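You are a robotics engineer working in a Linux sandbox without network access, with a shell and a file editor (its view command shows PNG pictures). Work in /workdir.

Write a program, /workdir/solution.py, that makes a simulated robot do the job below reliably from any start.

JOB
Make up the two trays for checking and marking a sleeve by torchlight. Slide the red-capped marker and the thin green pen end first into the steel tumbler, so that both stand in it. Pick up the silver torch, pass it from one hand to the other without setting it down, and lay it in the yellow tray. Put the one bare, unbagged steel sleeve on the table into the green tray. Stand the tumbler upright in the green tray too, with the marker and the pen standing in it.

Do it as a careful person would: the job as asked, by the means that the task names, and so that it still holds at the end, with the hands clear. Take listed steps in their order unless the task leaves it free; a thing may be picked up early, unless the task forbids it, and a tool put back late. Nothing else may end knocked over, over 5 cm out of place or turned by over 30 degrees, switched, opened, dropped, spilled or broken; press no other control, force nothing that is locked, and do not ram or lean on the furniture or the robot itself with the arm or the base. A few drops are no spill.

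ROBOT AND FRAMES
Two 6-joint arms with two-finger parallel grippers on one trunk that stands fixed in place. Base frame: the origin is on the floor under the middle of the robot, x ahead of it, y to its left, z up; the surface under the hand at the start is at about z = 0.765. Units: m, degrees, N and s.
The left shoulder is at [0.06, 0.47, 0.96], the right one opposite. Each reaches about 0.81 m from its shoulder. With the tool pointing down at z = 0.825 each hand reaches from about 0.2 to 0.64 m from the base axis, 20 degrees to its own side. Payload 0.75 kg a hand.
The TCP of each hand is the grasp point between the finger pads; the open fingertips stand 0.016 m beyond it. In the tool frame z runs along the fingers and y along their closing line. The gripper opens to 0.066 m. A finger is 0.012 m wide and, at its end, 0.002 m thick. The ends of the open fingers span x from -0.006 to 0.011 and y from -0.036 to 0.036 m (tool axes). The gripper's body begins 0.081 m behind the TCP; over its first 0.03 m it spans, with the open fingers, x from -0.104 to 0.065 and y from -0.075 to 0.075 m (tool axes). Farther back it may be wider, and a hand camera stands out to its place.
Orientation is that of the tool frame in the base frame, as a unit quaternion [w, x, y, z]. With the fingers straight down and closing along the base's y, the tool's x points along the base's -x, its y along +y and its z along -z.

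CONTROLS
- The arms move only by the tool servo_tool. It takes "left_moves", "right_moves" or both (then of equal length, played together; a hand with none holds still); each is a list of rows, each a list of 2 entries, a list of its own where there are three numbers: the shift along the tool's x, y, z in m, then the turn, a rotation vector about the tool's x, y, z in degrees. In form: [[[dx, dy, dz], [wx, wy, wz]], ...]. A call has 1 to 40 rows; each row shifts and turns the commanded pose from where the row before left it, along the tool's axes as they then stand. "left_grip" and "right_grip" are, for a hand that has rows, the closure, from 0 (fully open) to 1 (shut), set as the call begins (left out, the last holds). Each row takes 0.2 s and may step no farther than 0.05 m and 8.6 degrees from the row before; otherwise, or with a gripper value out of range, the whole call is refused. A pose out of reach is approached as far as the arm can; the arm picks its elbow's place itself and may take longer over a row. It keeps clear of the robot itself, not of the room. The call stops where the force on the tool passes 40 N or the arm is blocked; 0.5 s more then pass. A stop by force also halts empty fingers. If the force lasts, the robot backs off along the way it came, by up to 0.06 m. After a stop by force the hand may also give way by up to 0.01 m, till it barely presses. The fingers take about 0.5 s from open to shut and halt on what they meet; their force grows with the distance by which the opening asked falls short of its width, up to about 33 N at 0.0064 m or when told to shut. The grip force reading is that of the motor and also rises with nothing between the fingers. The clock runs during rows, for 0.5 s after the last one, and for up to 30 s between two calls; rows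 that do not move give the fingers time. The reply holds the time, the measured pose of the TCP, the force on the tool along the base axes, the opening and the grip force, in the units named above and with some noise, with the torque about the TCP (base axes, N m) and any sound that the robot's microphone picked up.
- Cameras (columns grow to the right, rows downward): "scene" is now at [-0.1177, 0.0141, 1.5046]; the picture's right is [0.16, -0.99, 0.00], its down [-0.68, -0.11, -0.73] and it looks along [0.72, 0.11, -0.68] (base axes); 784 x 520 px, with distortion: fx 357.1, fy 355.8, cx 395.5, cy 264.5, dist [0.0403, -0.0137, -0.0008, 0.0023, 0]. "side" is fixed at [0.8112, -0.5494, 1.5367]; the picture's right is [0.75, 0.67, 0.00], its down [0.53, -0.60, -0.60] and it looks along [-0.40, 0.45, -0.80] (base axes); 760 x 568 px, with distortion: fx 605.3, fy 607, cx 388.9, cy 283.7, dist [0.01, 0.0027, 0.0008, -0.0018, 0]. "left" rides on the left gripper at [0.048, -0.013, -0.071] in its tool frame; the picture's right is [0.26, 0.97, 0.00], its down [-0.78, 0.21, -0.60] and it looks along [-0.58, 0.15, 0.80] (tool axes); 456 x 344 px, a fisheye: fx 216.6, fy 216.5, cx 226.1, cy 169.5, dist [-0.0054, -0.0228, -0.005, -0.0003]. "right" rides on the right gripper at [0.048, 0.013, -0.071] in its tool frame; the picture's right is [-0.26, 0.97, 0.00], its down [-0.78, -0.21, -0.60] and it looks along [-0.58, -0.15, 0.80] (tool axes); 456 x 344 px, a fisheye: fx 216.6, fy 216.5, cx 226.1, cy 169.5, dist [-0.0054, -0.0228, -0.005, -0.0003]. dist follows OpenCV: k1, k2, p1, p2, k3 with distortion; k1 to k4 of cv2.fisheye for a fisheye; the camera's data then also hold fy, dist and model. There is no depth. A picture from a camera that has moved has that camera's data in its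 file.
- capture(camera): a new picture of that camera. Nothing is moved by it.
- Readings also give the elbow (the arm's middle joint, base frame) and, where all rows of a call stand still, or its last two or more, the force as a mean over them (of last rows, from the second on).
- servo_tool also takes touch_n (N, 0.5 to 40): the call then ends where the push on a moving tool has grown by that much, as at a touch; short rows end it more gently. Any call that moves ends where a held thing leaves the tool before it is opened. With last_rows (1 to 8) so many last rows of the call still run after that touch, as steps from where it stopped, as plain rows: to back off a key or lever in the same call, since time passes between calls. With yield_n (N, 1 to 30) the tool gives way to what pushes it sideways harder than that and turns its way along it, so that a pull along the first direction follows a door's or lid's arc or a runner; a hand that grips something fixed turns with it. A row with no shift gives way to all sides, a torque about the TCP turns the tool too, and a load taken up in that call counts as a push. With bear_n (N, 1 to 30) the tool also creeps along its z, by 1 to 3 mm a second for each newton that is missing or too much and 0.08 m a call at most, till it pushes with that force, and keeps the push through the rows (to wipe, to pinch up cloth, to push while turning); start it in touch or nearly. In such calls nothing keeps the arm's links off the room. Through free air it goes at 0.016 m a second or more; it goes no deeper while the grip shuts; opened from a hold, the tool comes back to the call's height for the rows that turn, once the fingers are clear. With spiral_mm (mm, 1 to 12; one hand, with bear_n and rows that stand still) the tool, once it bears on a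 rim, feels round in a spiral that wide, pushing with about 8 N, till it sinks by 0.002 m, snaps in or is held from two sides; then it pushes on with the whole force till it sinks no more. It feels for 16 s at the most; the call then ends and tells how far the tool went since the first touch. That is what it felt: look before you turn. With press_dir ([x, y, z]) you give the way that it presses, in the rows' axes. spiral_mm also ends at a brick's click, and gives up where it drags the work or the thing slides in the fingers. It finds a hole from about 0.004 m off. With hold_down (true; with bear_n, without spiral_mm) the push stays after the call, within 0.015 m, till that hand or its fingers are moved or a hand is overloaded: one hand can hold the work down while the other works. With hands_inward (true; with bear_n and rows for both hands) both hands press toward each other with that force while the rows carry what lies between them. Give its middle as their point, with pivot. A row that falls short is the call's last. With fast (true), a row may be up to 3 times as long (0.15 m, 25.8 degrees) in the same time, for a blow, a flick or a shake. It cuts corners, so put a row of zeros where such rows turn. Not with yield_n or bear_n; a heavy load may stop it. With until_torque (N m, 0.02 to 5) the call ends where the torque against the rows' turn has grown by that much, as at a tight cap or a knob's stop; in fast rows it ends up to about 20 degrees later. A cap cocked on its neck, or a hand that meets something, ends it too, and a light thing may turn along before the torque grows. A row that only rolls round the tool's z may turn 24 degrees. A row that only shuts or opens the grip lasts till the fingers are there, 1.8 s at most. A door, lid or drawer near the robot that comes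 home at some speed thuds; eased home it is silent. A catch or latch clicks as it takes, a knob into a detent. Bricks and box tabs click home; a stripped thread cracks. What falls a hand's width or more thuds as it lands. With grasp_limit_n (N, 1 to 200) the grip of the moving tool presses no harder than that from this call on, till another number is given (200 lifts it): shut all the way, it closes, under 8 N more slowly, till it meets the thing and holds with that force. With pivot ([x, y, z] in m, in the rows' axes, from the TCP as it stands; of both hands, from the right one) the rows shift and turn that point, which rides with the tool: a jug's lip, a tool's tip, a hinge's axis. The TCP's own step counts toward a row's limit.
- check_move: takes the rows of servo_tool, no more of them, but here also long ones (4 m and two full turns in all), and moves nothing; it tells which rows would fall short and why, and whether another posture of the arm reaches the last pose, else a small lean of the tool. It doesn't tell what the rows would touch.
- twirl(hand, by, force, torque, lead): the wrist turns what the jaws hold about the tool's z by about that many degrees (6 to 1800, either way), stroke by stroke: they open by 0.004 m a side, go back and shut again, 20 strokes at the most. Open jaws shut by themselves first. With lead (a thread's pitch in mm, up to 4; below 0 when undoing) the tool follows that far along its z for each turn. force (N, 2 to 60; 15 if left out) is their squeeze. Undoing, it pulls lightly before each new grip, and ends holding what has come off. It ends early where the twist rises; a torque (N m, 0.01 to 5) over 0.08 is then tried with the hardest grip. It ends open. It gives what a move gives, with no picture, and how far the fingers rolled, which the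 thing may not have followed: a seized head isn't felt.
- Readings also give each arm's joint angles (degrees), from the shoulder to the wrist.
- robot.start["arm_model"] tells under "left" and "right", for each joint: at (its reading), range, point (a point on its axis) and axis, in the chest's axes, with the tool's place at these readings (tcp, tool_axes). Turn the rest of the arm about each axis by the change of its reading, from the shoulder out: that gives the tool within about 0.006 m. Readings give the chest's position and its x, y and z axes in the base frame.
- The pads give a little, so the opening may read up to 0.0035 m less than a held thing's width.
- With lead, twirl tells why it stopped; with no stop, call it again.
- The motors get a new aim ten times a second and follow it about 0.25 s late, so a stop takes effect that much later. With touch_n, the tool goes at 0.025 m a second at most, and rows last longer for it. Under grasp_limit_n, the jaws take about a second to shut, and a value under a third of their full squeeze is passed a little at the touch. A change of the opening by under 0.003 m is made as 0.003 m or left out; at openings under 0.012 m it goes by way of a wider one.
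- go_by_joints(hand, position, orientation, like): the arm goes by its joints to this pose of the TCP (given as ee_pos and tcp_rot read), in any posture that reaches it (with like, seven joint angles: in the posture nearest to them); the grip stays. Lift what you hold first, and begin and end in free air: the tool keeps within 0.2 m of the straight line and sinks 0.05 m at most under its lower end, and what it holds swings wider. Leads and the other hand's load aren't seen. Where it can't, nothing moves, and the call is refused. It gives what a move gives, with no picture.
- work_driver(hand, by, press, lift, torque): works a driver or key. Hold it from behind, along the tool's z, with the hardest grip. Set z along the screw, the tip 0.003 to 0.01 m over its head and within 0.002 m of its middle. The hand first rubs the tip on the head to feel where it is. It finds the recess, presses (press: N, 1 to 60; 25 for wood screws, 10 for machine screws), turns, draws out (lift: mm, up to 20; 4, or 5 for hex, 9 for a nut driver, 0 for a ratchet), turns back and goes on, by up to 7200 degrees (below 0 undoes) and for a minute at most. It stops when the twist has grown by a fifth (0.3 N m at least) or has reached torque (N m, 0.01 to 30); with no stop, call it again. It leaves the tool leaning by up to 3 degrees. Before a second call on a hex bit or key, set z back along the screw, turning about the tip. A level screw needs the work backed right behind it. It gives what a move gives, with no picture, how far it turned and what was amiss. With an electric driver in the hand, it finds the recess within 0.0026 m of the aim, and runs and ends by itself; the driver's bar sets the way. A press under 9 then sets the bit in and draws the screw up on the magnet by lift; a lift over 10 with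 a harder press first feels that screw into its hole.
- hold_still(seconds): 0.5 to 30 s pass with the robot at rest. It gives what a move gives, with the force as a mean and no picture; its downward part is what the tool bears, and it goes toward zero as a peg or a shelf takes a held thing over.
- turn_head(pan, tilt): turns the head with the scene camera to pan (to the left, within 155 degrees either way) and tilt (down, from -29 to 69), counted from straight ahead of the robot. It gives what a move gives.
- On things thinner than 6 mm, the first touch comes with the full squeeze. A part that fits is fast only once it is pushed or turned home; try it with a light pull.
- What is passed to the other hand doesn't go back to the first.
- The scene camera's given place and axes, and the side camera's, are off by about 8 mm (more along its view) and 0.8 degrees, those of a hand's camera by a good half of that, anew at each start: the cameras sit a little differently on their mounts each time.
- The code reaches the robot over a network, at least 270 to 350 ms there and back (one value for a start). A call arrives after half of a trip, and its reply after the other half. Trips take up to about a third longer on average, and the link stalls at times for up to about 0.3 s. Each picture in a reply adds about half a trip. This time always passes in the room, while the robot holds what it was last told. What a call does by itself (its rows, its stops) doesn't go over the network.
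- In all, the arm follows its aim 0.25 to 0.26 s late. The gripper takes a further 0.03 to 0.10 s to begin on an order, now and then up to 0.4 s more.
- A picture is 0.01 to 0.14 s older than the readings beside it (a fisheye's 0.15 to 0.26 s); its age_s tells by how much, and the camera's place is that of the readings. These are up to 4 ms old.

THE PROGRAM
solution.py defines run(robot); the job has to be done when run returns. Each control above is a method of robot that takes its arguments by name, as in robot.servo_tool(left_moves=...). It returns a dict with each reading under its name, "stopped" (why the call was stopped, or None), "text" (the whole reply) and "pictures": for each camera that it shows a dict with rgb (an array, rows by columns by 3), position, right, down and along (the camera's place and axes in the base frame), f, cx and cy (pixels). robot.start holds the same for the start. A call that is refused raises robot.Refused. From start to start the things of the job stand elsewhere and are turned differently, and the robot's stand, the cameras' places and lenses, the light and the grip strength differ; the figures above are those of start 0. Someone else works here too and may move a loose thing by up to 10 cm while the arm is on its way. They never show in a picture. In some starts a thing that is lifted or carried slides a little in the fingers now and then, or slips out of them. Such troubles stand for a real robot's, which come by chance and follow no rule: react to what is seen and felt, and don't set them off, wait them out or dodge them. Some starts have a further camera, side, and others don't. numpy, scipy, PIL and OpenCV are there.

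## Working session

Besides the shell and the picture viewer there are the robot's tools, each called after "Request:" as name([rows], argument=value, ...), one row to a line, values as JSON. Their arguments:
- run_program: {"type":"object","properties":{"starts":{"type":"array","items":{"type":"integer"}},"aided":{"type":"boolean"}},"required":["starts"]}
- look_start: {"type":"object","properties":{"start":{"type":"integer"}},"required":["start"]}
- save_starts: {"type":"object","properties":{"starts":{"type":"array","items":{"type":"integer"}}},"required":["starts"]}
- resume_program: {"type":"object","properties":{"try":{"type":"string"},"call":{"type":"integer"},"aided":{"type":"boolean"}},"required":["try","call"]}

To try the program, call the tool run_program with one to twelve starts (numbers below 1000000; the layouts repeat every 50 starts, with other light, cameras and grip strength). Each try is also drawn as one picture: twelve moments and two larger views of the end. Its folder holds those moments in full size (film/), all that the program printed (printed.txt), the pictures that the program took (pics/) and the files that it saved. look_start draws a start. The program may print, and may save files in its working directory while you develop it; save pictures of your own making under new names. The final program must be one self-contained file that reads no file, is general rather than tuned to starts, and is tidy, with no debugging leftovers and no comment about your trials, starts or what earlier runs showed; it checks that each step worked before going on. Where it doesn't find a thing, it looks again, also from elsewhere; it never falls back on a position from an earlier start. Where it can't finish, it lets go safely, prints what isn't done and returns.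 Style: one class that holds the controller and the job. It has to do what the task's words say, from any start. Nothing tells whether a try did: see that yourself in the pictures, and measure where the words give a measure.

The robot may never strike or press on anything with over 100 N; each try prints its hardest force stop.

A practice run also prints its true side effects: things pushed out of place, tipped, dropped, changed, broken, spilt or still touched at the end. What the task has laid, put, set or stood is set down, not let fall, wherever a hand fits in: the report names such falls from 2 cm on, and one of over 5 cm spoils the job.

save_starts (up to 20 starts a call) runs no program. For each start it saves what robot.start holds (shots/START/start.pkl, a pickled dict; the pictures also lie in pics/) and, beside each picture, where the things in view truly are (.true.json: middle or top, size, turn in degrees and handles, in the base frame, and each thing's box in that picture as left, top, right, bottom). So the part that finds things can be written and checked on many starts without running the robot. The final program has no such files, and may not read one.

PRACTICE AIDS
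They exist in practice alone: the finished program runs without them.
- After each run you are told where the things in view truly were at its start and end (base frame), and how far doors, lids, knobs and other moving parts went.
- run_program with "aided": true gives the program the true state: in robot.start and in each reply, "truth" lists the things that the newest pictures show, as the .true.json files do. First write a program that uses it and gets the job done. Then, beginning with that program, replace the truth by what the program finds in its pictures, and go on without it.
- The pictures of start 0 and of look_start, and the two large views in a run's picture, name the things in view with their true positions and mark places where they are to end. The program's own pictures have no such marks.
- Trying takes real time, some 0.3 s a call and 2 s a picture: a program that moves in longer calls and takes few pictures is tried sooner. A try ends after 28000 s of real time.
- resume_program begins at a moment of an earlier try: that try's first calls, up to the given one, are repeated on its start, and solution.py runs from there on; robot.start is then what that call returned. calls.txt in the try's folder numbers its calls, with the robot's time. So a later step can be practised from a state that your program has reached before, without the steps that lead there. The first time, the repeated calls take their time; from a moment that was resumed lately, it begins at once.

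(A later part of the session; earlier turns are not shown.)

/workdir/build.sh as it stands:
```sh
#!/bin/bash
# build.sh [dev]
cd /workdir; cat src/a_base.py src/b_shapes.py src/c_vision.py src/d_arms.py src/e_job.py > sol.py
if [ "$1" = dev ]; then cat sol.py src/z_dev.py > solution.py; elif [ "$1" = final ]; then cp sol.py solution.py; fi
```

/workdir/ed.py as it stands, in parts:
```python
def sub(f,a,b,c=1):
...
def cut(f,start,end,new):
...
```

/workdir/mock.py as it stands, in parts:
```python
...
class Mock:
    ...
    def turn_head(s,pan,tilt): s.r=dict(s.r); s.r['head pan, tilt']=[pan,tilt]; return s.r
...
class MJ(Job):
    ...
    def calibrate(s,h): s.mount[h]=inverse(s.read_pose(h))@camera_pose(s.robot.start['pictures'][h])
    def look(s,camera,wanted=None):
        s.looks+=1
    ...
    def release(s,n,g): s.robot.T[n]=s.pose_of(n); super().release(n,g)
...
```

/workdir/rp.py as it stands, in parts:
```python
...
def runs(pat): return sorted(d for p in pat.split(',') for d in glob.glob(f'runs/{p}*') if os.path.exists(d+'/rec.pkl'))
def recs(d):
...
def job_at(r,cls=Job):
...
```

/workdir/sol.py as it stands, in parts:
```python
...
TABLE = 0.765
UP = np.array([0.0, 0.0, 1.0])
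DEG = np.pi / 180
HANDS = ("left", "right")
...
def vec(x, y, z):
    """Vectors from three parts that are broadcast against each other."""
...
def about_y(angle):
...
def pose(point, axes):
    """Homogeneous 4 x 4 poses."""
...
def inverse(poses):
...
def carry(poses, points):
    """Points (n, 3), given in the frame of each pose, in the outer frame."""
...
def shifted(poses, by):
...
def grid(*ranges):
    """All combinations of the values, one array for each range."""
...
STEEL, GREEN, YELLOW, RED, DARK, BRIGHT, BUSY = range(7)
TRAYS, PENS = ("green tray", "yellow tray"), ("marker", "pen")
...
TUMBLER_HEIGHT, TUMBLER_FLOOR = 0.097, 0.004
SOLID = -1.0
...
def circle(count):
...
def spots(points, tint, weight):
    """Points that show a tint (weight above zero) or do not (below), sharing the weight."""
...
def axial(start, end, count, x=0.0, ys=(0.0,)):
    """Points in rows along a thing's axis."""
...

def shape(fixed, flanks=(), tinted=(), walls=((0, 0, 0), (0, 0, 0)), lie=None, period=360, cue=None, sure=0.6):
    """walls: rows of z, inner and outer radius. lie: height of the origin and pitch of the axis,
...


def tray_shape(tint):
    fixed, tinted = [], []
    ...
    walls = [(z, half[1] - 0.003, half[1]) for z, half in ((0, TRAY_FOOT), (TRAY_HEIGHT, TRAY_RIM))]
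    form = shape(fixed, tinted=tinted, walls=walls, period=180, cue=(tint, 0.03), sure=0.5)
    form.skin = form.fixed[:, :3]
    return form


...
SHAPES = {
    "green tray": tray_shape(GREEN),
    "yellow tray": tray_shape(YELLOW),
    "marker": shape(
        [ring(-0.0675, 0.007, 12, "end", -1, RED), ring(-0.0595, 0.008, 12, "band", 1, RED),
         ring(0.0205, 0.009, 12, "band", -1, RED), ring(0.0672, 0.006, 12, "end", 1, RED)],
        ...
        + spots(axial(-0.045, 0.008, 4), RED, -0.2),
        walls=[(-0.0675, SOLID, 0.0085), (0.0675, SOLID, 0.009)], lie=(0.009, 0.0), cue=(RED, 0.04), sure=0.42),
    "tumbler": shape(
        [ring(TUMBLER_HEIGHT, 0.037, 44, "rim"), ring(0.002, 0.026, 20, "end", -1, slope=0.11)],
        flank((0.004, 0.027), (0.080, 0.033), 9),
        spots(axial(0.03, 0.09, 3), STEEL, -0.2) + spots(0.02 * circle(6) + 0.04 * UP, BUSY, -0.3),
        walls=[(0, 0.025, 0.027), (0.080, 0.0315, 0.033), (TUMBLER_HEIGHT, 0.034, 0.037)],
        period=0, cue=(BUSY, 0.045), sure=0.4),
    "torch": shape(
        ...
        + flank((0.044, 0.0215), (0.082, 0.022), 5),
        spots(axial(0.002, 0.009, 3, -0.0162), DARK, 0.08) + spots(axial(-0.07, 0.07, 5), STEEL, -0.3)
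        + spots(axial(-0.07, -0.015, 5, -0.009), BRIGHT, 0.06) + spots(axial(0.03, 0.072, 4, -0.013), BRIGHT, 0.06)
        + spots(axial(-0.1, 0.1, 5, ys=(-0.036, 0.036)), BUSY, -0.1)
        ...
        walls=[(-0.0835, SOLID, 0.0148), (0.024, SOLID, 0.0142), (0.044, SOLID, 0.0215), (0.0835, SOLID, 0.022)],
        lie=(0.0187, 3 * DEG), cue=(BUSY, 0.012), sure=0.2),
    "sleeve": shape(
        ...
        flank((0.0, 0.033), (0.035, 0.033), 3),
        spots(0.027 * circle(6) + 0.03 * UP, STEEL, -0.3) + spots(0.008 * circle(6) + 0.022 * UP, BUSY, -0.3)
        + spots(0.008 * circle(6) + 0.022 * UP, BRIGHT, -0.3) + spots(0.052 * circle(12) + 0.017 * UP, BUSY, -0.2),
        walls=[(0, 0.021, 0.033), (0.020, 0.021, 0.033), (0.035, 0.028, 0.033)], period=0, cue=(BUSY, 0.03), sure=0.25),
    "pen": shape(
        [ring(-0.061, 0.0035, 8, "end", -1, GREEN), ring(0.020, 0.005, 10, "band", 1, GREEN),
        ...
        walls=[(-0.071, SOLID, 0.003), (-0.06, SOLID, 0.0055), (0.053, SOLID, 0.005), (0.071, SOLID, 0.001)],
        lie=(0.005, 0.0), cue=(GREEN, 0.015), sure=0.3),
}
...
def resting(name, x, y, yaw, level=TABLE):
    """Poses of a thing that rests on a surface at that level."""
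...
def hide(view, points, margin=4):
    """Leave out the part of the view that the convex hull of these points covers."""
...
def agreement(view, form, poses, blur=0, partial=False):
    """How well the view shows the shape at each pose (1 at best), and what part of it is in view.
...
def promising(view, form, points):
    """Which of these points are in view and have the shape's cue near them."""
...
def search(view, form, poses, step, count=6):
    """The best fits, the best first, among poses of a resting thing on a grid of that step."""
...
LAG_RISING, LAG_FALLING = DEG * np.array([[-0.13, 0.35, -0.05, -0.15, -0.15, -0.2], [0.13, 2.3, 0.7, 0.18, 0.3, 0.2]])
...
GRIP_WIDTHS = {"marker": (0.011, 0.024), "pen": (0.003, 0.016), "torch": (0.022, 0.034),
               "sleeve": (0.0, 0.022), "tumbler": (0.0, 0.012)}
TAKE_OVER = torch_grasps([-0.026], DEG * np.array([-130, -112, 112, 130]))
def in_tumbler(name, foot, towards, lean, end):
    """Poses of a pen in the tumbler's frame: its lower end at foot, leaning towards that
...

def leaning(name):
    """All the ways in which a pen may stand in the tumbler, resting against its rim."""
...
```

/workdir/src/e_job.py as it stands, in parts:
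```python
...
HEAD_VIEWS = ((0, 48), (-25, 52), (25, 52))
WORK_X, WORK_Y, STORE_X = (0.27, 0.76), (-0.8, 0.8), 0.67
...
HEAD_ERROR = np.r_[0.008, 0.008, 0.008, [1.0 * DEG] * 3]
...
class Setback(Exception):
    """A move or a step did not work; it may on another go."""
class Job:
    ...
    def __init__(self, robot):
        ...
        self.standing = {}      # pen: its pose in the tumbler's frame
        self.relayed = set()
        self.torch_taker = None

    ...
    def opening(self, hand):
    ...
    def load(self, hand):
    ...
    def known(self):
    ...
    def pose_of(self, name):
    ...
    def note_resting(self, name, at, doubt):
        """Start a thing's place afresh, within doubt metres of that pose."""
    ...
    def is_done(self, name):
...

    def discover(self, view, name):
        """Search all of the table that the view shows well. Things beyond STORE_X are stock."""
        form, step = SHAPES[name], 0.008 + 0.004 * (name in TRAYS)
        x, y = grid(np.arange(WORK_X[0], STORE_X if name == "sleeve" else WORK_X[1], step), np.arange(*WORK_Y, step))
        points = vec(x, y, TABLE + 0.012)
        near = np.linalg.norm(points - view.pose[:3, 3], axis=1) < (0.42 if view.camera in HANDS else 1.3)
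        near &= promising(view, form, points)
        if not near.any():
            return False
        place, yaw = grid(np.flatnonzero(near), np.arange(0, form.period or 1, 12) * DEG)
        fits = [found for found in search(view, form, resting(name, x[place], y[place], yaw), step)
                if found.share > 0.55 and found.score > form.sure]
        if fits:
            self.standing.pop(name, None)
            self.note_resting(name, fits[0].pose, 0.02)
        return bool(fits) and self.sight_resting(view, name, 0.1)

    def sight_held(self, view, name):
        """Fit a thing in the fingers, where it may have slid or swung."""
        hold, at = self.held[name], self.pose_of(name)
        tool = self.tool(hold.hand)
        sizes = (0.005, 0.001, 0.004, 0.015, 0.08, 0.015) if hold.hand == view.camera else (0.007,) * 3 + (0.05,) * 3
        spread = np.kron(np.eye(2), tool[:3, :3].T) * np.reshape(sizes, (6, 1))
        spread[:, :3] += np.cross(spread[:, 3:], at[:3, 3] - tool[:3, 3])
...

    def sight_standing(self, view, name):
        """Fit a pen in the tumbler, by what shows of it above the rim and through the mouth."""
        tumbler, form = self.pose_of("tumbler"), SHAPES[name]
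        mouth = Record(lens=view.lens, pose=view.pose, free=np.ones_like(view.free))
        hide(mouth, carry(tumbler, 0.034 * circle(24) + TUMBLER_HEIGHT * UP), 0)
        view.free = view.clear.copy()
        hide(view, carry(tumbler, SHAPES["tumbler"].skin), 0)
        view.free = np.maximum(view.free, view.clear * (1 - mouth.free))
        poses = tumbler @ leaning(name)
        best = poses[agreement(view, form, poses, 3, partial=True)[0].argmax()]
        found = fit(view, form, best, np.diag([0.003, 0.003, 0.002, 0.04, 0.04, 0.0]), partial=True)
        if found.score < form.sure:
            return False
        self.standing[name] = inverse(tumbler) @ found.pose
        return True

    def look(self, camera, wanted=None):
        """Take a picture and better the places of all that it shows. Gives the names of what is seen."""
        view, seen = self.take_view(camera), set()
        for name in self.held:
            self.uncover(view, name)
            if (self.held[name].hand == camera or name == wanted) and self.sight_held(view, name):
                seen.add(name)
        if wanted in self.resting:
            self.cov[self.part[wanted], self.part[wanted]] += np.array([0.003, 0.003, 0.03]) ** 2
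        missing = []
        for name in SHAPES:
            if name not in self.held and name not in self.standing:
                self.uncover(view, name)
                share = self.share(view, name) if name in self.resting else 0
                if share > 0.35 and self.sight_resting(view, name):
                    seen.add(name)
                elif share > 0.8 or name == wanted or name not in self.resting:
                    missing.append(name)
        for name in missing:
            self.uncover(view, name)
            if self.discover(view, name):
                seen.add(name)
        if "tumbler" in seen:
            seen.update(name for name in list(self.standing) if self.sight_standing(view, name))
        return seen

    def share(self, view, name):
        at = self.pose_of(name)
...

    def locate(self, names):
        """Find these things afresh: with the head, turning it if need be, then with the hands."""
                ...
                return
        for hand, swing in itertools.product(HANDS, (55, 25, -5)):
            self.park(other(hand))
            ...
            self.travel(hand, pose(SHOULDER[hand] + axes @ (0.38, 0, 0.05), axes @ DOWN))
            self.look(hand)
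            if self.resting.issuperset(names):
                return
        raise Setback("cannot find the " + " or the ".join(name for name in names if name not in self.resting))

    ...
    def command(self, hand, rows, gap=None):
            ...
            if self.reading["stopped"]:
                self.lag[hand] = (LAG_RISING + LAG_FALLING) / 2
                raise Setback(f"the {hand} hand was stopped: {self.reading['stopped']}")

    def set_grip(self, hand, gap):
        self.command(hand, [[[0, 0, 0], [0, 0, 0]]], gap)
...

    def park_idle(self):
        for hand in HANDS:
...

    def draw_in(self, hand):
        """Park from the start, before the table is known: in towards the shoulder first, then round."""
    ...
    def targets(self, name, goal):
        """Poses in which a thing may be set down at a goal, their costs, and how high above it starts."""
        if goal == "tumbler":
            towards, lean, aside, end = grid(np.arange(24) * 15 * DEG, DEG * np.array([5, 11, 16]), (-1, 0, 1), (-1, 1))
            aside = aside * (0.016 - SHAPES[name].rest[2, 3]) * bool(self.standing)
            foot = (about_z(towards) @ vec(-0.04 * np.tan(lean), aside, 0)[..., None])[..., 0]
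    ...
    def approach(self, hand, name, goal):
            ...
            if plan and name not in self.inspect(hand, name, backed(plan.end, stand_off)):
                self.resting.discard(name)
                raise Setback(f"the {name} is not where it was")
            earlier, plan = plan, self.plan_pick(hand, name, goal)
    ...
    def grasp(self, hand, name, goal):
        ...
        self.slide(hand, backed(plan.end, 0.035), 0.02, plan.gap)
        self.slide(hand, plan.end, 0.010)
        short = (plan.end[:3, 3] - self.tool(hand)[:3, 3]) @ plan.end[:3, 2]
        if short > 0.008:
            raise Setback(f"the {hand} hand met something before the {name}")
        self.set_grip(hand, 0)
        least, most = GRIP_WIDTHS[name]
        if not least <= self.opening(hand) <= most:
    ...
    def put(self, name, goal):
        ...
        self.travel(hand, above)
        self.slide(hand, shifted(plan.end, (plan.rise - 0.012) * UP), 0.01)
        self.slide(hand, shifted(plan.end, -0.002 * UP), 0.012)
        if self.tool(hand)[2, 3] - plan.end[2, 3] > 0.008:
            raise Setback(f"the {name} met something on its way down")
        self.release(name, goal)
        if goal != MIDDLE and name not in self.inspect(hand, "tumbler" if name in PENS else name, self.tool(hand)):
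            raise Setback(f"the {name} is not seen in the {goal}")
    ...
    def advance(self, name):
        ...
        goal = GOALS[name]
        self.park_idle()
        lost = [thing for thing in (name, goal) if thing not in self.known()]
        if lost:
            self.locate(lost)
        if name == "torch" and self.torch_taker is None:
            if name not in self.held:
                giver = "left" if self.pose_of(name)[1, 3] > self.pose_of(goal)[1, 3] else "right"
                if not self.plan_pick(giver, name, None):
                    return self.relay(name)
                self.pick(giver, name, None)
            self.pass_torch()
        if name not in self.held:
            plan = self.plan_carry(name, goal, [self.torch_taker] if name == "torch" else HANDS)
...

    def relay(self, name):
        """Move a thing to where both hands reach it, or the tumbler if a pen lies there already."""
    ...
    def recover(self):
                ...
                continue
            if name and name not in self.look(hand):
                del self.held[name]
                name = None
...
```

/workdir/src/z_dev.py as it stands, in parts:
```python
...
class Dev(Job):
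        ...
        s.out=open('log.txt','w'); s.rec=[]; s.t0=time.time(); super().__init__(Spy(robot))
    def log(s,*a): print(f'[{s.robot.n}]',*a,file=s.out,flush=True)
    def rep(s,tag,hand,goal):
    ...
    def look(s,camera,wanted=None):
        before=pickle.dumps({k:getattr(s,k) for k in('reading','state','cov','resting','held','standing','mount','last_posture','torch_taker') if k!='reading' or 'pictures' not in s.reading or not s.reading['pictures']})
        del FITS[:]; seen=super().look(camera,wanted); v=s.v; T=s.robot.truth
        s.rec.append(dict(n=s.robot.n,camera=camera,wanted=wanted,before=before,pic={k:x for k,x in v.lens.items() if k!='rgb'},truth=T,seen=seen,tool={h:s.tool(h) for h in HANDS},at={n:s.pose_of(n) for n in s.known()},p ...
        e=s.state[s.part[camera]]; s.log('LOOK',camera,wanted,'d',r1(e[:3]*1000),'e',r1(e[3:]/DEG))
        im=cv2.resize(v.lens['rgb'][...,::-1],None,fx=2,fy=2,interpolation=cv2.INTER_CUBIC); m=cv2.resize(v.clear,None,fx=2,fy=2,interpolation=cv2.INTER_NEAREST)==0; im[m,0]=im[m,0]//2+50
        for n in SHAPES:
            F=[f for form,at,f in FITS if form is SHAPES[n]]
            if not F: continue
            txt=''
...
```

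View /workdir/v/a.png

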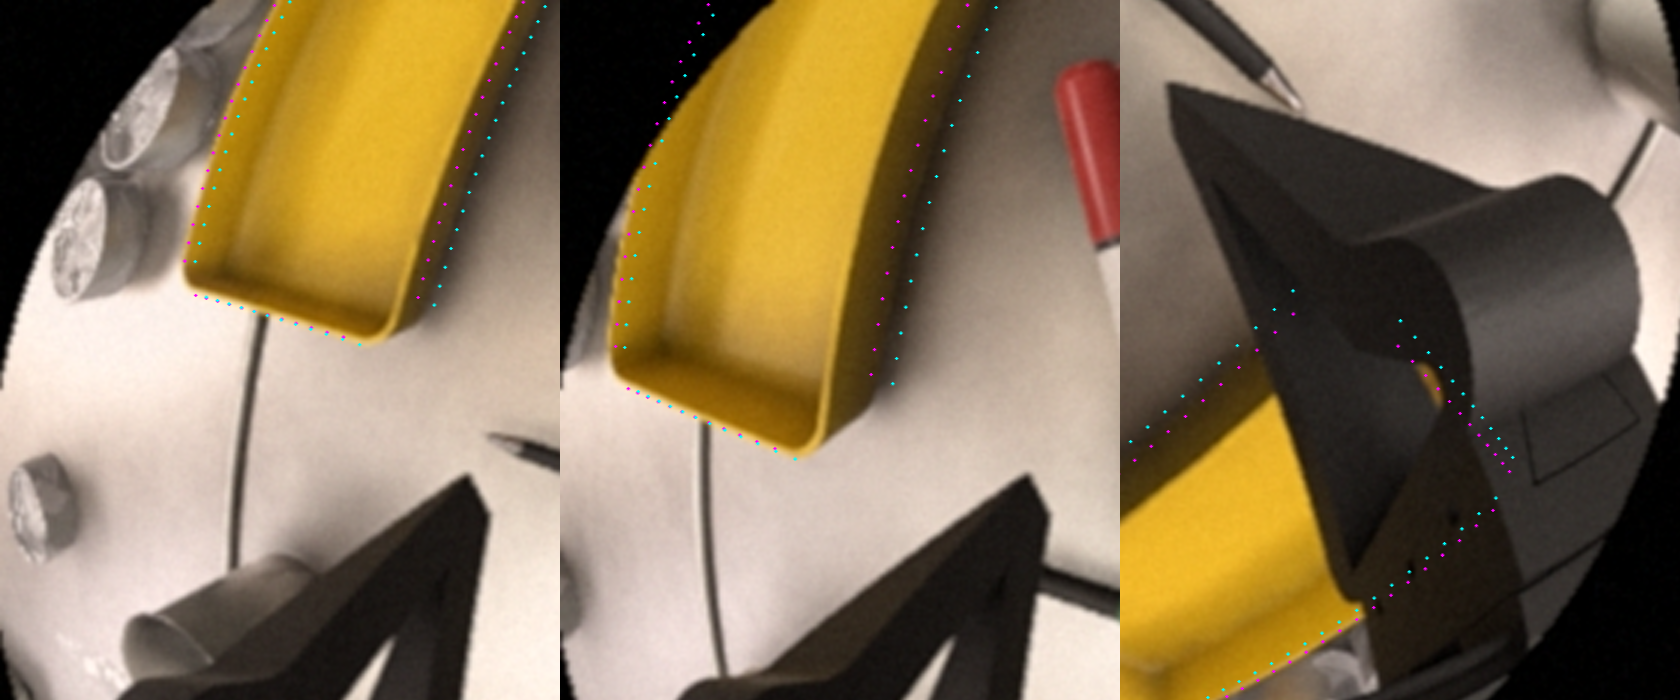

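```bash
cd /workdir && python3 - <<'E'
from ed import *
cut('B','def shape(','def tray_shape','''def shape(fixed, flanks=(), tinted=(), telling=(), walls=((0, 0, 0), (0, 0, 0)), lie=None, period=360,
          cue=None, sure=(0.6, 0.6)):
    """telling: spots that only serve to tell the thing from others. walls: rows of z, inner and outer
    radius. lie: height of the origin and pitch of the axis, for a thing that lies. period: the turn
    after which it looks the same. cue: a tint that shows within so far of its origin.
    sure: the agreements from which on it counts as seen, at its known place and in a search."""
    walls = np.array(walls, float)
    heights = np.linspace(walls[0, 0], walls[-1, 0], 2 + int(np.ptp(walls[:, 0]) / 0.012))
    around = circle(8 if walls[0, 1] == SOLID else 16)
    skin = np.vstack([np.interp(z, walls[:, 0], walls[:, 2]) * around + z * UP for z in heights])
    rest = np.eye(4) if lie is None else pose(lie[0] * UP, about_y(np.pi / 2 - lie[1]))
    marked = dict(fixed=np.vstack(fixed), flanks=np.reshape(flanks, (-1, 5)), period=period, cue=cue)
    sought = Record(**marked, spots=np.reshape([*tinted, *telling], (-1, 5)), sure=sure[1])
    return Record(**marked, spots=np.reshape(tinted, (-1, 5)), sure=sure[0], sought=sought,
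                  walls=walls, skin=skin, rest=rest)


''')
sub('B','cue=(tint, 0.03), sure=0.5)','cue=(tint, 0.03), sure=(0.45, 0.5))')
sub('B','cue=(RED, 0.04), sure=0.42)','cue=(RED, 0.04),\n        sure=(0.4, 0.42))')
sub('B','''        spots(axial(0.03, 0.09, 3), STEEL''','''        telling=spots(axial(0.03, 0.09, 3), STEEL''')
sub('B','cue=(BUSY, 0.045), sure=0.4)','cue=(BUSY, 0.045), sure=(0.35, 0.4))')
sub('B','''DARK, 0.08) + spots(axial(-0.07, 0.07, 5), STEEL, -0.3)
''','''DARK, 0.08),
        spots(axial(-0.07, 0.07, 5), STEEL, -0.3)
''')
sub('B','cue=(BUSY, 0.012), sure=0.2)','cue=(BUSY, 0.012), sure=(0.25, 0.2))')
sub('B','''        spots(0.027 * circle(6) + 0.03 * UP, STEEL''','''        telling=spots(0.027 * circle(6) + 0.03 * UP, STEEL''')
sub('B','period=0, cue=(BUSY, 0.03), sure=0.25)','period=0, cue=(BUSY, 0.03),\n        sure=(0.35, 0.25))')
sub('B','cue=(GREEN, 0.015), sure=0.3)','cue=(GREEN, 0.015), sure=(0.3, 0.33))')
cut('D','def leaning(',None,'''def stances(name):
    """The ways in which a pen may stand in the tumbler."""
    radius = SHAPES[name].rest[2, 3]
    feet = (0.024 - radius) * np.vstack([0 * UP, circle(6) / 2, circle(12)])
    tops = (0.035 - radius) * np.vstack([0 * UP, circle(6) / 3, circle(14) * 2 / 3, circle(28)])
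    foot, top, end = grid(np.arange(len(feet)), np.arange(len(tops)), (-1, 1))
    x, y, _ = (tops[top] - feet[foot]).T
    return in_tumbler(name, feet[foot], np.arctan2(y, x), np.arctan2(np.hypot(x, y), TUMBLER_HEIGHT - TUMBLER_FLOOR), end)


STANCES = {name: stances(name) for name in PENS}
''')
sub('D','''"sleeve": (0.0, 0.022), "tumbler": (0.0, 0.012)}''','''"sleeve": (0.002, 0.022), "tumbler": (0.0, 0.009)}''')
sub('J','''        self.relayed = set()
''','''        self.evidence = {name: np.zeros(len(STANCES[name])) for name in PENS}
        self.relayed = set()
''')
cut('J','    def discover(','    def sight_held','''    def discover(self, view, name):
        """Search the table, as far as the view shows it well, or only around the thing's known place.
        Sleeves beyond STORE_X are stock."""
        form = SHAPES[name] if name == "tumbler" and self.standing else SHAPES[name].sought
        step = 0.008 + 0.004 * (name in TRAYS)
        x, y = grid(np.arange(WORK_X[0], STORE_X if name == "sleeve" else WORK_X[1], step), np.arange(*WORK_Y, step))
        points = vec(x, y, TABLE + 0.012)
        near = np.linalg.norm(points - view.pose[:3, 3], axis=1) < (0.42 if view.camera in HANDS else 1.3)
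        if name in self.resting:
            near &= np.linalg.norm((points - self.pose_of(name)[:3, 3])[:, :2], axis=1) < 0.13
        near &= promising(view, form, points)
        if not near.any():
            return False
        yaws = np.arange(0, form.period, 12) * DEG if form.period else self.state[self.part[name][2:]]
        place, yaw = grid(np.flatnonzero(near), yaws)
        fits = [found for found in search(view, form, resting(name, x[place], y[place], yaw), step)
                if found.share > 0.55 and found.score > SHAPES[name].sought.sure]
        if fits:
            self.standing.pop(name, None)
            self.note_resting(name, fits[0].pose, 0.02)
        return bool(fits) and self.sight_resting(view, name, 0.1)

''')
cut('J','    def sight_standing(','    def share(','''    def sight_standing(self, view, name):
        """Weigh the stances of a pen in the tumbler, by what shows above the rim and through the mouth."""
        tumbler = self.pose_of("tumbler")
        mouth = Record(lens=view.lens, pose=view.pose, free=np.ones_like(view.free))
        hide(mouth, carry(tumbler, 0.034 * circle(24) + TUMBLER_HEIGHT * UP), 0)
        view.free = view.clear.copy()
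        hide(view, carry(tumbler, SHAPES["tumbler"].skin), 0)
        view.free = np.maximum(view.free, view.clear * (1 - mouth.free))
        score, _ = agreement(view, SHAPES[name], tumbler @ STANCES[name], 1 + (view.camera in HANDS), partial=True)
        if score.max() < SHAPES[name].sure:
            return False
        self.evidence[name] = 0.75 * self.evidence[name] + score
        self.standing[name] = STANCES[name][self.evidence[name].argmax()]
        return True

    def stir(self):
        """The pens in the tumbler may have been moved: earlier views count for little."""
        self.evidence = {name: 0.15 * evidence for name, evidence in self.evidence.items()}

    def look(self, camera, *wanted):
        """Take a picture and better the places of all that it shows. Gives the names of what is seen."""
        view, seen, missing = self.take_view(camera), set(), []
        for name in self.held:
            self.uncover(view, name)
            if (self.held[name].hand == camera or name in wanted) and self.sight_held(view, name):
                seen.add(name)
        for name in SHAPES:
            if name in self.resting:
                if name in wanted:
                    self.cov[self.part[name], self.part[name]] += np.array([0.003, 0.003, 0.03]) ** 2
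                self.uncover(view, name)
                share = self.share(view, name)
                if share > 0.35 and self.sight_resting(view, name):
                    seen.add(name)
                elif share > 0.8 or name in wanted:
                    missing.append(name)
            elif name not in self.known() and name in wanted:
                missing.append(name)
        for name in missing:
            self.uncover(view, name)
            if self.discover(view, name):
                seen.add(name)
        if "tumbler" in seen:
            seen.update(name for name in PENS if name not in self.resting and name not in self.held
                        and self.sight_standing(view, name))
        return seen

''')
cut('J','    def locate(','        for hand, swing in','''    def look_round(self, names, pan, tilt):
        """Look with the head. Gives those of the names that are not seen."""
        if np.abs(np.subtract(self.reading["head pan, tilt"], (pan, tilt))).max() > 1:
            self.reading = self.robot.turn_head(pan=pan, tilt=tilt)
            self.cov[self.part["scene"], self.part["scene"]] += (HEAD_ERROR / 2) ** 2
        seen = self.look("scene", *names)
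        return [name for name in names if name not in seen]

    def locate(self, names):
        """See where these things are: with the head, turning it if need be, then with the hands."""
        for hand in HANDS:
            self.park(hand)
        for pan, tilt in HEAD_VIEWS:
            names = self.look_round(names, pan, tilt)
            self.resting.difference_update(names)
            if not names:
                return
''')
sub('J','''            self.look(hand)
            if self.resting.issuperset(names):
                return
        raise Setback("cannot find the " + " or the ".join(name for name in names if name not in self.resting))''','''            seen = self.look(hand, *names)
            names = [name for name in names if name not in seen]
            if not names:
                return
        raise Setback("cannot find the " + " or the ".join(names))''')
sub('J','''                self.lag[hand] = (LAG_RISING + LAG_FALLING) / 2
                raise''','''                self.lag[hand] = (LAG_RISING + LAG_FALLING) / 2
                if "left the tool" in self.reading["stopped"] and self.load(hand):
                    del self.held[self.load(hand)]
                raise''')
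sub('J','''    def set_grip(self''','''    def press(self, hand, goal, way, beyond, pace):
        """Slide to a pose and that far beyond it along the way, then ease the push off again.
        Gives how far short of the pose the tool has stayed."""
        self.slide(hand, shifted(goal, beyond * way), pace)
        tool = self.tool(hand)
        short = (goal - tool)[:3, 3] @ way
        if short + beyond > 0.004:
            self.command(hand, [[(tool[:3, :3].T @ way * -min(short + beyond - 0.002, 0.04)).tolist(), [0, 0, 0]]])
        return short

    def set_grip(self''')
sub('J','''                self.resting.discard(name)
                raise Setback(f"the {name} is not where it was")''','''                raise Setback(f"the {name} is not where it was")''')
cut('J','''        self.slide(hand, plan.end, 0.010)
''','''        self.set_grip(hand, 0)
''','''        if self.press(hand, plan.end, plan.end[:3, 2], 0.003 * (name in PENS), 0.01) > 0.008:
            raise Setback(f"the {hand} hand met something before the {name}")
        self.stir()
''')
cut('J','''        self.slide(hand, shifted(plan.end, (plan.rise - 0.012)''','''        self.release(name, goal)
''','''        self.slide(hand, shifted(plan.end, (plan.rise - 0.012) * UP), 0.01)
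        if self.press(hand, plan.end, -UP, 0.003 * (name not in PENS), 0.012) > 0.015:
            raise Setback(f"the {name} met something on its way down")
''')
sub('J','''        if goal == "tumbler":
            self.standing[name] = inverse(self.pose_of(goal)) @ at
''','''        self.stir()
        if goal == "tumbler":
            self.standing[name] = inverse(self.pose_of(goal)) @ at
            apart = (STANCES[name] - self.standing[name])[:, :3]
            self.evidence[name] = -np.linalg.norm(apart[..., 2], axis=1) - 10 * np.linalg.norm(apart[..., 3], axis=1)
            self.evidence[name] *= 0.3
''')
cut('J','''        self.park_idle()
        lost =''','''        if name == "torch" and self.torch_taker''','''        if name not in self.held:
            self.locate([name, goal])
        elif goal not in self.known():
            self.locate([goal])
        if self.is_done(name):
            return
''')
cut('J','    def park_idle(','    def draw_in(','')
sub('J','''    def relay(self, name):''','''    def relay(self, name):''')
sub('J','''            if name and name not in self.look(hand):
''','''            if name and (self.opening(hand) < GRIP_WIDTHS[name][0] or name not in self.look(hand)):
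''')
sub('Z','def look(s,camera,wanted=None):','def look(s,camera,*wanted):')
sub('Z','super().look(camera,wanted)','super().look(camera,*wanted)')
sub('Z',"'torch_taker') if","'torch_taker','evidence') if")
sub('Z',"if form is SHAPES[n]]\n            if not F: continue","if form is SHAPES[n] or form is SHAPES[n].sought]\n            if not F and n not in s.standing: continue")
sub('Z',"s.log('LOOK',camera,wanted,","s.log('LOOK',camera,wanted[:2],")
sub('Z',"def log(s,*a): print(f'[{s.robot.n}]',*a,","def log(s,*a): print(f'[{s.robot.n}]',*a,*([round(time.time()-s.t0),round(time.process_time()),s.reading['time_s']] if a[0]=='=====' else []),")
sub('mock.py','def look(s,camera,wanted=None):','def look(s,camera,*wanted):')
E
./build.sh dev; python3 mock.py "[0,2]" | cut -c1-300
cat > t.py <<'E'
from rp import *
j0=None
for r in recs(runs('009')[0]):
    j=job_at(r)
    if j0 is not None and r['n'] not in (63,85,178,206,216): j.evidence=j0.evidence
    elif j0 is not None: j.evidence={k:.15*v for k,v in j0.evidence.items()}
    for n in j.standing:
        if j0 is not None and n in j0.standing: j.standing[n]=j0.standing[n]
    F=[]
    _fit=fit
    def f2(view,form,at,spread,partial=False):
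        f=_fit(view,form,at,spread,partial); F.append((form,f.score)); return f
    sol.fit=f2; t0=time.time()
    w=(r['wanted'],) if r['wanted'] else tuple(n for n in SHAPES if n not in j.known() and r['camera']=='scene')
    seen=j.look(r['camera'],*w); j0=j
    o=[]
    for n in SHAPES:
        sc=[round(float(s),2) for f,s in F if f is SHAPES[n]]
        if n in j.standing and n in seen and n in r['truth']: o.append(f"{n[:4]} S{((j.pose_of(n)[:3,3]-j.pose_of('tumbler')[:3,3]-r['truth'][n]['centre']+r['truth']['tumbler']['centre'])[:2]*1000).round().astype(int).tolist()}")
        elif n in j.standing and 'tumbler' in seen: o.append(n[:4]+' S!')
        elif sc and n in('tumbler','torch','sleeve'): o.append(f"{n[:4]}{'' if n in seen else '!'} {sc[0]}")
    if r['n']>54: print(r['n'],r['camera'][0],' '.join(o),f'{time.time()-t0:.0f}s')
E
python3 t.py
```

```text
0 R:mark 1.4 | R:pen 4.1 | L:torc 0.1 | R:torc 3.0 | L:slee 4.2 | R:tumb>M 7.0 | L:tumb 0.4 |  {'q': (10, 2, 'tumbler'), 'room': (2, 'tumbler', 'r', 'park<locate', '0/28', False)} n108 l38 T293 cpu5
2 R:mark>M 2.6 | L:mark 3.1 | L:pen 4.3 | L:torc 0.1 | R:torc 4.8 | L:slee 1.9 | L:tumb 2.7 |  {'q': (0, 5, 'marker'), 'room': (7, 'pen', 'l', 'put<advance', '8/10', True)} n111 l38 T296 cpu5
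55 r tumb 0.67 1s
63 r mark S[-10, -10] tumb 0.78 torc 0.42 1s
66 r torc 0.5 slee 0.64 0s
68 r torc 0.53 slee! 0.01 0s
75 r slee 0.02 1s
77 r mark S[-2, 2] tumb 0.39 0s
85 r mark S[-5, 3] tumb 0.63 pen S[-31, 16] 0s
88 l torc 0.42 slee 0.48 1s
90 l torc 0.39 slee 0.53 1s
95 l torc 0.47 slee 0.47 0s
97 l tumb! 0.26 torc 0.51 0s
99 r mark S! tumb 0.39 torc 0.65 pen S! 0s
108 r torc 0.6 0s
110 r torc 0.53 1s
118 r torc 0.39 0s
121 l slee 0.69 0s
123 l slee 0.58 0s
128 l slee 0.61 0s
130 l slee! 0.1 0s
134 s mark S[-6, 2] tumb 0.59 torc 0.41 slee 0.51 pen S[-31, 17] 2s
137 l mark S! tumb 0.56 slee 0.62 pen S! 1s
139 l mark S[-5, 4] tumb 0.43 slee 0.49 pen S[-7, -3] 1s
141 l mark S[-2, 5] tumb 0.47 torc 0.41 slee 0.54 pen S[-8, -3] 1s
146 l slee 0.62 0s
148 l mark S! tumb 0.43 slee 0.75 pen S! 1s
156 l slee 0.77 0s
159 l mark S[-3, 5] tumb 0.53 pen S! 0s
163 s mark S[-4, 4] tumb 0.57 torc 0.41 slee 0.73 pen S[-11, -5] 2s
165 l mark S[-5, 3] tumb 0.62 torc 0.49 slee 0.68 pen S[-7, -3] 1s
167 l mark S[-5, 3] tumb 0.57 torc 0.43 slee 0.55 pen S[-7, -3] 1s
178 l mark S[-9, 22] tumb 0.49 pen S! 0s
182 s mark S[6, 2] tumb 0.62 torc 0.42 slee 0.74 pen S[-10, 15] 2s
184 l mark S[4, 1] tumb 0.51 pen S[-9, 20] 0s
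187 l mark S[4, -9] tumb 0.5 torc 0.33 slee 0.86 pen S[4, 28] 1s
189 l mark S[0, 1] tumb 0.45 slee 0.84 pen S! 1s
193 s tumb! 0.63 torc! 0.03 slee 0.73 3s
195 s mark S[0, 1] tumb 0.62 torc 0.42 slee 0.67 pen S[-4, 14] 2s
197 l mark S[4, 1] tumb 0.55 torc 0.4 slee 0.82 pen S[-6, 21] 1s
199 l mark S[4, 1] tumb 0.6 torc 0.43 pen S[-4, 25] 1s
206 l mark S[0, -2] tumb 0.65 torc 0.3 pen S[-3, -2] 1s
208 l mark S[1, 1] tumb 0.68 slee 0.81 pen S[-6, 1] 1s
216 l mark S[1, 3] tumb 0.57 slee 0.82 pen S! 1s
```

Request:
run_program(starts=[50,52,71,81,89,62], aided=true)

```text
start 50: the program ran to its end; ended at 537 s after 216 calls; force stops 4, the hardest at 40 N; side effects: tumbler tipped; pen on the floor; pen was dropped, not set down; steel tumbler was let fall 2 cm into its place; picture: runs/010_start50/film.png
truly, at the start (base frame, m): marker pen middle [0.386, -0.253, 0.774], turned 135.0 degrees; tumbler top [0.651, -0.092, 0.769], turned -68.0 degrees; pen middle [0.391, -0.148, 0.77], turned 0.0 degrees; torch middle [0.396, 0.131, 0.787], turned 70.0 degrees; yellow sample tray top [0.565, -0.316, 0.767], turned -79.0 degrees; bare steel sleeve middle [0.411, -0.067, 0.782], turned -111.0 degrees; green bore-ok tray top [0.56, 0.12, 0.767], turned 90.0 degrees; steel tumbler middle [0.651, -0.092, 0.814], turned -68.0 degrees; yellow sample tray middle [0.565, -0.316, 0.782], turned -79.0 degrees; green bore-ok tray middle [0.56, 0.12, 0.782], turned 90.0 degrees; bagged steel sleeve middle [0.714, -0.289, 0.783], turned -172.0 degrees; bagged steel sleeve middle [0.74, -0.215, 0.783], turned -70.0 degrees; bagged steel sleeve middle [0.713, -0.365, 0.783], turned 112.0 degrees; bagged steel sleeve middle [0.715, 0.16, 0.785], turned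 130.0 degrees; bagged steel sleeve middle [0.703, -0.445, 0.783], turned 34.0 degrees; milky bag middle [0.716, 0.178, 0.767]
truly, at the end (base frame, m): marker pen middle [0.675, -0.123, 0.778], turned 121.0 degrees; tumbler top [0.636, -0.045, 0.793], turned 4.0 degrees; pen middle [0.159, -0.427, 0.005], turned -172.0 degrees; torch middle [0.568, -0.313, 0.785], turned -76.0 degrees; yellow sample tray top [0.565, -0.316, 0.767], turned -79.0 degrees; bare steel sleeve middle [0.568, 0.078, 0.786], turned -69.0 degrees; green bore-ok tray top [0.56, 0.12, 0.767], turned 90.0 degrees; steel tumbler middle [0.657, -0.084, 0.797], turned 4.0 degrees; lid middle [0.5, -0.82, 1.013], turned 90.0 degrees; yellow sample tray middle [0.565, -0.316, 0.782], turned -79.0 degrees
Setback: the marker is not seen in the tumbler.
Setback: the right hand was stopped: stopped in row 1 (right hand): the force on the tool passed its limit at 40 N (the readings are from after the stop); the commanded pose is now the measured one.
Setback: the right hand was stopped: stopped in row 1 (right hand): the force on the tool passed its limit at 40 N (the readings are from after the stop); the commanded pose is now the measured one.
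Setback: the right hand was stopped: stopped in row 1 (right hand): the force on the tool passed its limit at 40 N (the readings are from after the stop); the commanded pose is now the measured one.
Setback: the right hand was stopped: stopped in row 1 (right hand): the force on the tool passed its limit at 40 N (the readings are from after the stop); the commanded pose is now the measured one.
Setback: the right hand does not see the tumbler.
Setback: the right hand does not see the tumbler.
Setback: the tumbler did not come up with the right hand.
Setback: the right hand finds no way to set the tumbler down.
Setback: the tumbler is not where it was.
Setback: the tumbler is not where it was.
Setback: the tumbler is not where it was.
Setback: the tumbler is not where it was.
Not done: ['pen', 'tumbler']

start 52: the program ran to its end; ended at 519 s after 215 calls; force stops 0; side effects: pen on the floor; torch is still touched; picture: runs/010_start52/film.png
truly, at the start (base frame, m): marker pen middle [0.495, -0.18, 0.774], turned 114.0 degrees; tumbler top [0.615, 0.119, 0.769], turned 83.0 degrees; pen middle [0.367, -0.057, 0.77], turned 105.0 degrees; torch middle [0.449, 0.232, 0.787], turned 155.0 degrees; yellow sample tray top [0.62, -0.15, 0.767], turned 90.0 degrees; bare steel sleeve middle [0.46, 0.036, 0.782], turned 99.0 degrees; green bore-ok tray top [0.61, 0.27, 0.767], turned 90.0 degrees; steel tumbler middle [0.615, 0.119, 0.814], turned 83.0 degrees; green bore-ok tray middle [0.61, 0.27, 0.782], turned 90.0 degrees; yellow sample tray middle [0.62, -0.15, 0.782], turned 90.0 degrees; bagged steel sleeve middle [0.765, 0.31, 0.785], turned 130.0 degrees
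truly, at the end (base frame, m): marker pen middle [0.404, 0.027, 0.775], turned -45.0 degrees; tumbler top [0.616, 0.309, 0.773], turned 96.0 degrees; pen middle [0.266, 0.538, 0.004], turned -114.0 degrees; torch middle [0.284, -0.466, 1.072], turned -177.0 degrees; yellow sample tray top [0.622, -0.15, 0.767], turned 90.0 degrees; bare steel sleeve middle [0.617, 0.228, 0.786], turned 147.0 degrees; green bore-ok tray top [0.61, 0.27, 0.767], turned 90.0 degrees; steel tumbler middle [0.616, 0.309, 0.818], turned 96.0 degrees; lid middle [0.55, -0.67, 1.013], turned 90.0 degrees; green water bottle middle [0.55, -0.67, 0.891], turned 90.0 degrees
Setback: the left hand finds no grasp of the marker.
Setback: the left hand finds no grasp of the marker.
Setback: the left hand finds no grasp of the marker.
Setback: the left hand finds no grasp of the marker.
Setback: the left hand finds no grasp of the marker.
Setback: the left hand was stopped: stopped in row 8 (left hand): the held thing left the tool; the commanded pose is now the measured one.
Setback: the left hand does not see the tumbler.
Setback: the left hand does not see the tumbler.
Setback: the left hand does not see the tumbler.
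Setback: the left hand does not see the tumbler.
Setback: the left hand does not see the tumbler.
Setback: the left hand finds no grasp of the torch.
Setback: the right hand finds no grasp of the torch.
Setback: there is no room to pass the torch.
Setback: there is no room to pass the torch.
Setback: there is no room to pass the torch.
Setback: there is no room to pass the torch.
Not done: ['marker', 'torch']

start 71: the program ran to its end; ended at 549 s after 232 calls; force stops 0; side effects: tumbler is still touched; picture: runs/010_start71/film.png
truly, at the start (base frame, m): marker pen middle [0.362, -0.234, 0.774], turned -88.0 degrees; tumbler top [0.636, -0.065, 0.769], turned 0.0 degrees; pen middle [0.519, -0.27, 0.77], turned 84.0 degrees; torch middle [0.422, 0.101, 0.787], turned 102.0 degrees; yellow sample tray top [0.62, -0.25, 0.767], turned 90.0 degrees; bare steel sleeve middle [0.48, -0.123, 0.782], turned -7.0 degrees; green bore-ok tray top [0.604, 0.119, 0.767], turned -87.0 degrees; steel tumbler middle [0.636, -0.065, 0.814], turned 0.0 degrees; yellow sample tray middle [0.62, -0.25, 0.782], turned 90.0 degrees
truly, at the end (base frame, m): marker pen middle [0.274, 0.437, 1.042], turned 5.0 degrees; tumbler top [0.315, 0.453, 0.991], turned -57.0 degrees; pen middle [0.278, 0.452, 1.043], turned 9.0 degrees; torch middle [0.653, -0.253, 0.787], turned 93.0 degrees; yellow sample tray top [0.624, -0.249, 0.767], turned 89.0 degrees; bare steel sleeve middle [0.606, 0.156, 0.786], turned -3.0 degrees; green bore-ok tray top [0.604, 0.119, 0.767], turned -87.0 degrees; steel tumbler middle [0.295, 0.447, 1.03], turned -57.0 degrees; green water bottle middle [0.55, -0.77, 0.891], turned 90.0 degrees
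Setback: the pen did not come up with the right hand.
Setback: the right hand was stopped: stopped in row 8 (right hand): the held thing left the tool; the commanded pose is now the measured one.
Setback: the right hand does not see the yellow tray.
Setback: the right hand does not see the yellow tray.
Setback: the right hand does not see the yellow tray.
Setback: the left hand was stopped: stopped in row 9 (left hand): the held thing left the tool; the commanded pose is now the measured one.
Setback: the left hand does not see the green tray.
Setback: the left hand finds no way to set the tumbler down.
Setback: the left hand finds no way to set the tumbler down.
Setback: the left hand finds no way to set the tumbler down.
Setback: the left hand finds no way to set the tumbler down.
Not done: ['tumbler']

start 81: the program ran to its end; ended at 417 s after 171 calls; force stops 0; side effects: none; picture: runs/010_start81/film.png
truly, at the start (base frame, m): marker pen middle [0.473, -0.487, 0.774], turned -92.0 degrees; tumbler top [0.632, -0.31, 0.769], turned -18.0 degrees; pen middle [0.362, -0.526, 0.77], turned 108.0 degrees; torch middle [0.348, -0.084, 0.787], turned 107.0 degrees; yellow sample tray top [0.57, -0.5, 0.767], turned 90.0 degrees; bare steel sleeve middle [0.346, -0.304, 0.782], turned 69.0 degrees; green bore-ok tray top [0.526, -0.058, 0.767], turned 88.0 degrees; steel tumbler middle [0.632, -0.31, 0.814], turned -18.0 degrees; green bore-ok tray middle [0.526, -0.058, 0.782], turned 88.0 degrees; yellow sample tray middle [0.57, -0.5, 0.782], turned 90.0 degrees
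truly, at the end (base frame, m): marker pen middle [0.55, -0.004, 0.84], turned 1.0 degrees; tumbler top [0.531, -0.011, 0.773], turned -6.0 degrees; pen middle [0.598, -0.335, 0.769], turned 72.0 degrees; torch middle [0.584, -0.497, 0.786], turned 88.0 degrees; yellow sample tray top [0.572, -0.5, 0.767], turned 90.0 degrees; bare steel sleeve middle [0.531, -0.093, 0.786], turned 127.0 degrees; green bore-ok tray top [0.526, -0.058, 0.767], turned 88.0 degrees; steel tumbler middle [0.531, -0.011, 0.818], turned -6.0 degrees; yellow sample tray middle [0.572, -0.5, 0.782], turned 90.0 degrees
Setback: the right hand does not see the tumbler.
Setback: the right hand does not see the tumbler.
Setback: the pen is not seen in the tumbler.
Setback: the torch is not where it was.
Not done: []

start 89: the program ran to its end; ended at 404 s after 178 calls; force stops 0; side effects: pen on the floor; picture: runs/010_start89/film.png
truly, at the start (base frame, m): marker pen middle [0.45, -0.047, 0.774], turned -96.0 degrees; tumbler top [0.626, 0.213, 0.769], turned -57.0 degrees; pen middle [0.313, 0.162, 0.77], turned -85.0 degrees; torch middle [0.463, 0.43, 0.787], turned -90.0 degrees; yellow sample tray top [0.57, 0.0, 0.767], turned 90.0 degrees; bare steel sleeve middle [0.438, 0.213, 0.782], turned 36.0 degrees; green bore-ok tray top [0.56, 0.42, 0.767], turned 90.0 degrees; steel tumbler middle [0.626, 0.213, 0.814], turned -57.0 degrees; yellow sample tray middle [0.57, 0.0, 0.782], turned 90.0 degrees; green bore-ok tray middle [0.56, 0.42, 0.782], turned 90.0 degrees; bagged steel sleeve middle [0.713, 0.011, 0.783], turned -172.0 degrees; bagged steel sleeve middle [0.713, -0.065, 0.783], turned 112.0 degrees; bagged steel sleeve middle [0.703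, -0.145, 0.783], turned 34.0 degrees; bagged steel sleeve middle [0.74, 0.085, 0.783], turned -70.0 degrees; bagged steel sleeve middle [0.715, 0.46, 0.785], turned 130.0 degrees; bagged steel sleeve middle [0.69, -0.225, 0.783], turned 53.0 degrees
truly, at the end (base frame, m): marker pen middle [0.575, 0.373, 0.838], turned 118.0 degrees; tumbler top [0.565, 0.382, 0.773], turned -14.0 degrees; pen middle [0.228, 0.111, 0.004], turned -63.0 degrees; torch middle [0.463, 0.43, 0.787], turned -90.0 degrees; yellow sample tray top [0.57, 0.0, 0.767], turned 90.0 degrees; bare steel sleeve middle [0.562, 0.46, 0.786], turned 52.0 degrees; green bore-ok tray top [0.56, 0.42, 0.767], turned 90.0 degrees; steel tumbler middle [0.565, 0.382, 0.818], turned -14.0 degrees; lid middle [0.5, -0.52, 1.013], turned 90.0 degrees; green water bottle middle [0.5, -0.52, 0.891], turned 90.0 degrees; green bore-ok tray middle [0.56, 0.42, 0.782], turned 90.0 degrees
Setback: the left hand does not see the tumbler.
Setback: the left hand does not see the tumbler.
Setback: the left hand does not see the tumbler.
Setback: the left hand does not see the tumbler.
Setback: the pen is not where it was.
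Setback: the left hand does not see the tumbler.
Setback: the left hand does not see the tumbler.
Setback: the left hand does not see the tumbler.
Setback: the left hand does not see the tumbler.
Setback: the left hand finds no way to set the pen down.
Setback: the left hand finds no grasp of the torch.
Setback: the left hand finds no grasp of the torch.
Setback: the left hand finds no grasp of the torch.
Setback: the left hand finds no grasp of the torch.
Setback: the left hand finds no grasp of the torch.
Setback: the left hand finds no grasp of the torch.
Not done: ['torch']

start 62: the program ran to its end; ended at 429 s after 180 calls; force stops 0; side effects: tumbler tipped; pen on the floor; torch on the floor; tumbler is still touched; torch was dropped, not set down; torch was let fall 104 cm into its place; picture: runs/010_start62/film.png
truly, at the start (base frame, m): marker pen middle [0.471, -0.173, 0.774], turned 85.0 degrees; tumbler top [0.613, 0.038, 0.769], turned 143.0 degrees; pen middle [0.392, -0.281, 0.77], turned -8.0 degrees; torch middle [0.429, 0.195, 0.787], turned 84.0 degrees; yellow sample tray top [0.57, -0.2, 0.767], turned 90.0 degrees; bare steel sleeve middle [0.364, -0.019, 0.782], turned -26.0 degrees; green bore-ok tray top [0.56, 0.22, 0.767], turned 90.0 degrees; steel tumbler middle [0.613, 0.038, 0.814], turned 143.0 degrees; yellow sample tray middle [0.57, -0.2, 0.782], turned 90.0 degrees; green bore-ok tray middle [0.56, 0.22, 0.782], turned 90.0 degrees
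truly, at the end (base frame, m): marker pen middle [0.272, 0.436, 1.039], turned 161.0 degrees; tumbler top [0.214, 0.447, 1.0], turned 155.0 degrees; pen middle [0.274, -0.484, 0.005], turned -11.0 degrees; torch middle [0.306, 0.457, 0.021], turned 7.0 degrees; yellow sample tray top [0.57, -0.2, 0.767], turned 90.0 degrees; bare steel sleeve middle [0.56, 0.183, 0.786], turned -44.0 degrees; green bore-ok tray top [0.56, 0.22, 0.767], turned 90.0 degrees; steel tumbler middle [0.242, 0.441, 1.034], turned 155.0 degrees; lid middle [0.5, -0.72, 1.013], turned 90.0 degrees; green water bottle middle [0.5, -0.72, 0.891], turned 90.0 degrees
Setback: the right hand does not see the tumbler.
Setback: the right hand does not see the tumbler.
Setback: the right hand does not see the tumbler.
Setback: the right hand finds no way to set the pen down.
Setback: the right hand finds no way to set the pen down.
Setback: the right hand finds no way to set the pen down.
Setback: the right hand finds no grasp of the torch.
Setback: the right hand finds no grasp of the torch.
Setback: the right hand finds no grasp of the torch.
Setback: the right hand finds no grasp of the torch.
Setback: the right hand finds no grasp of the torch.
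Setback: the right hand finds no grasp of the torch.
Setback: the left hand finds no grasp of the tumbler.
Setback: the left hand does not see the green tray.
Setback: the left hand does not see the green tray.
Setback: the left hand does not see the green tray.
Setback: the left hand does not see the green tray.
Setback: the left hand does not see the green tray.
Not done: ['torch', 'tumbler']
```

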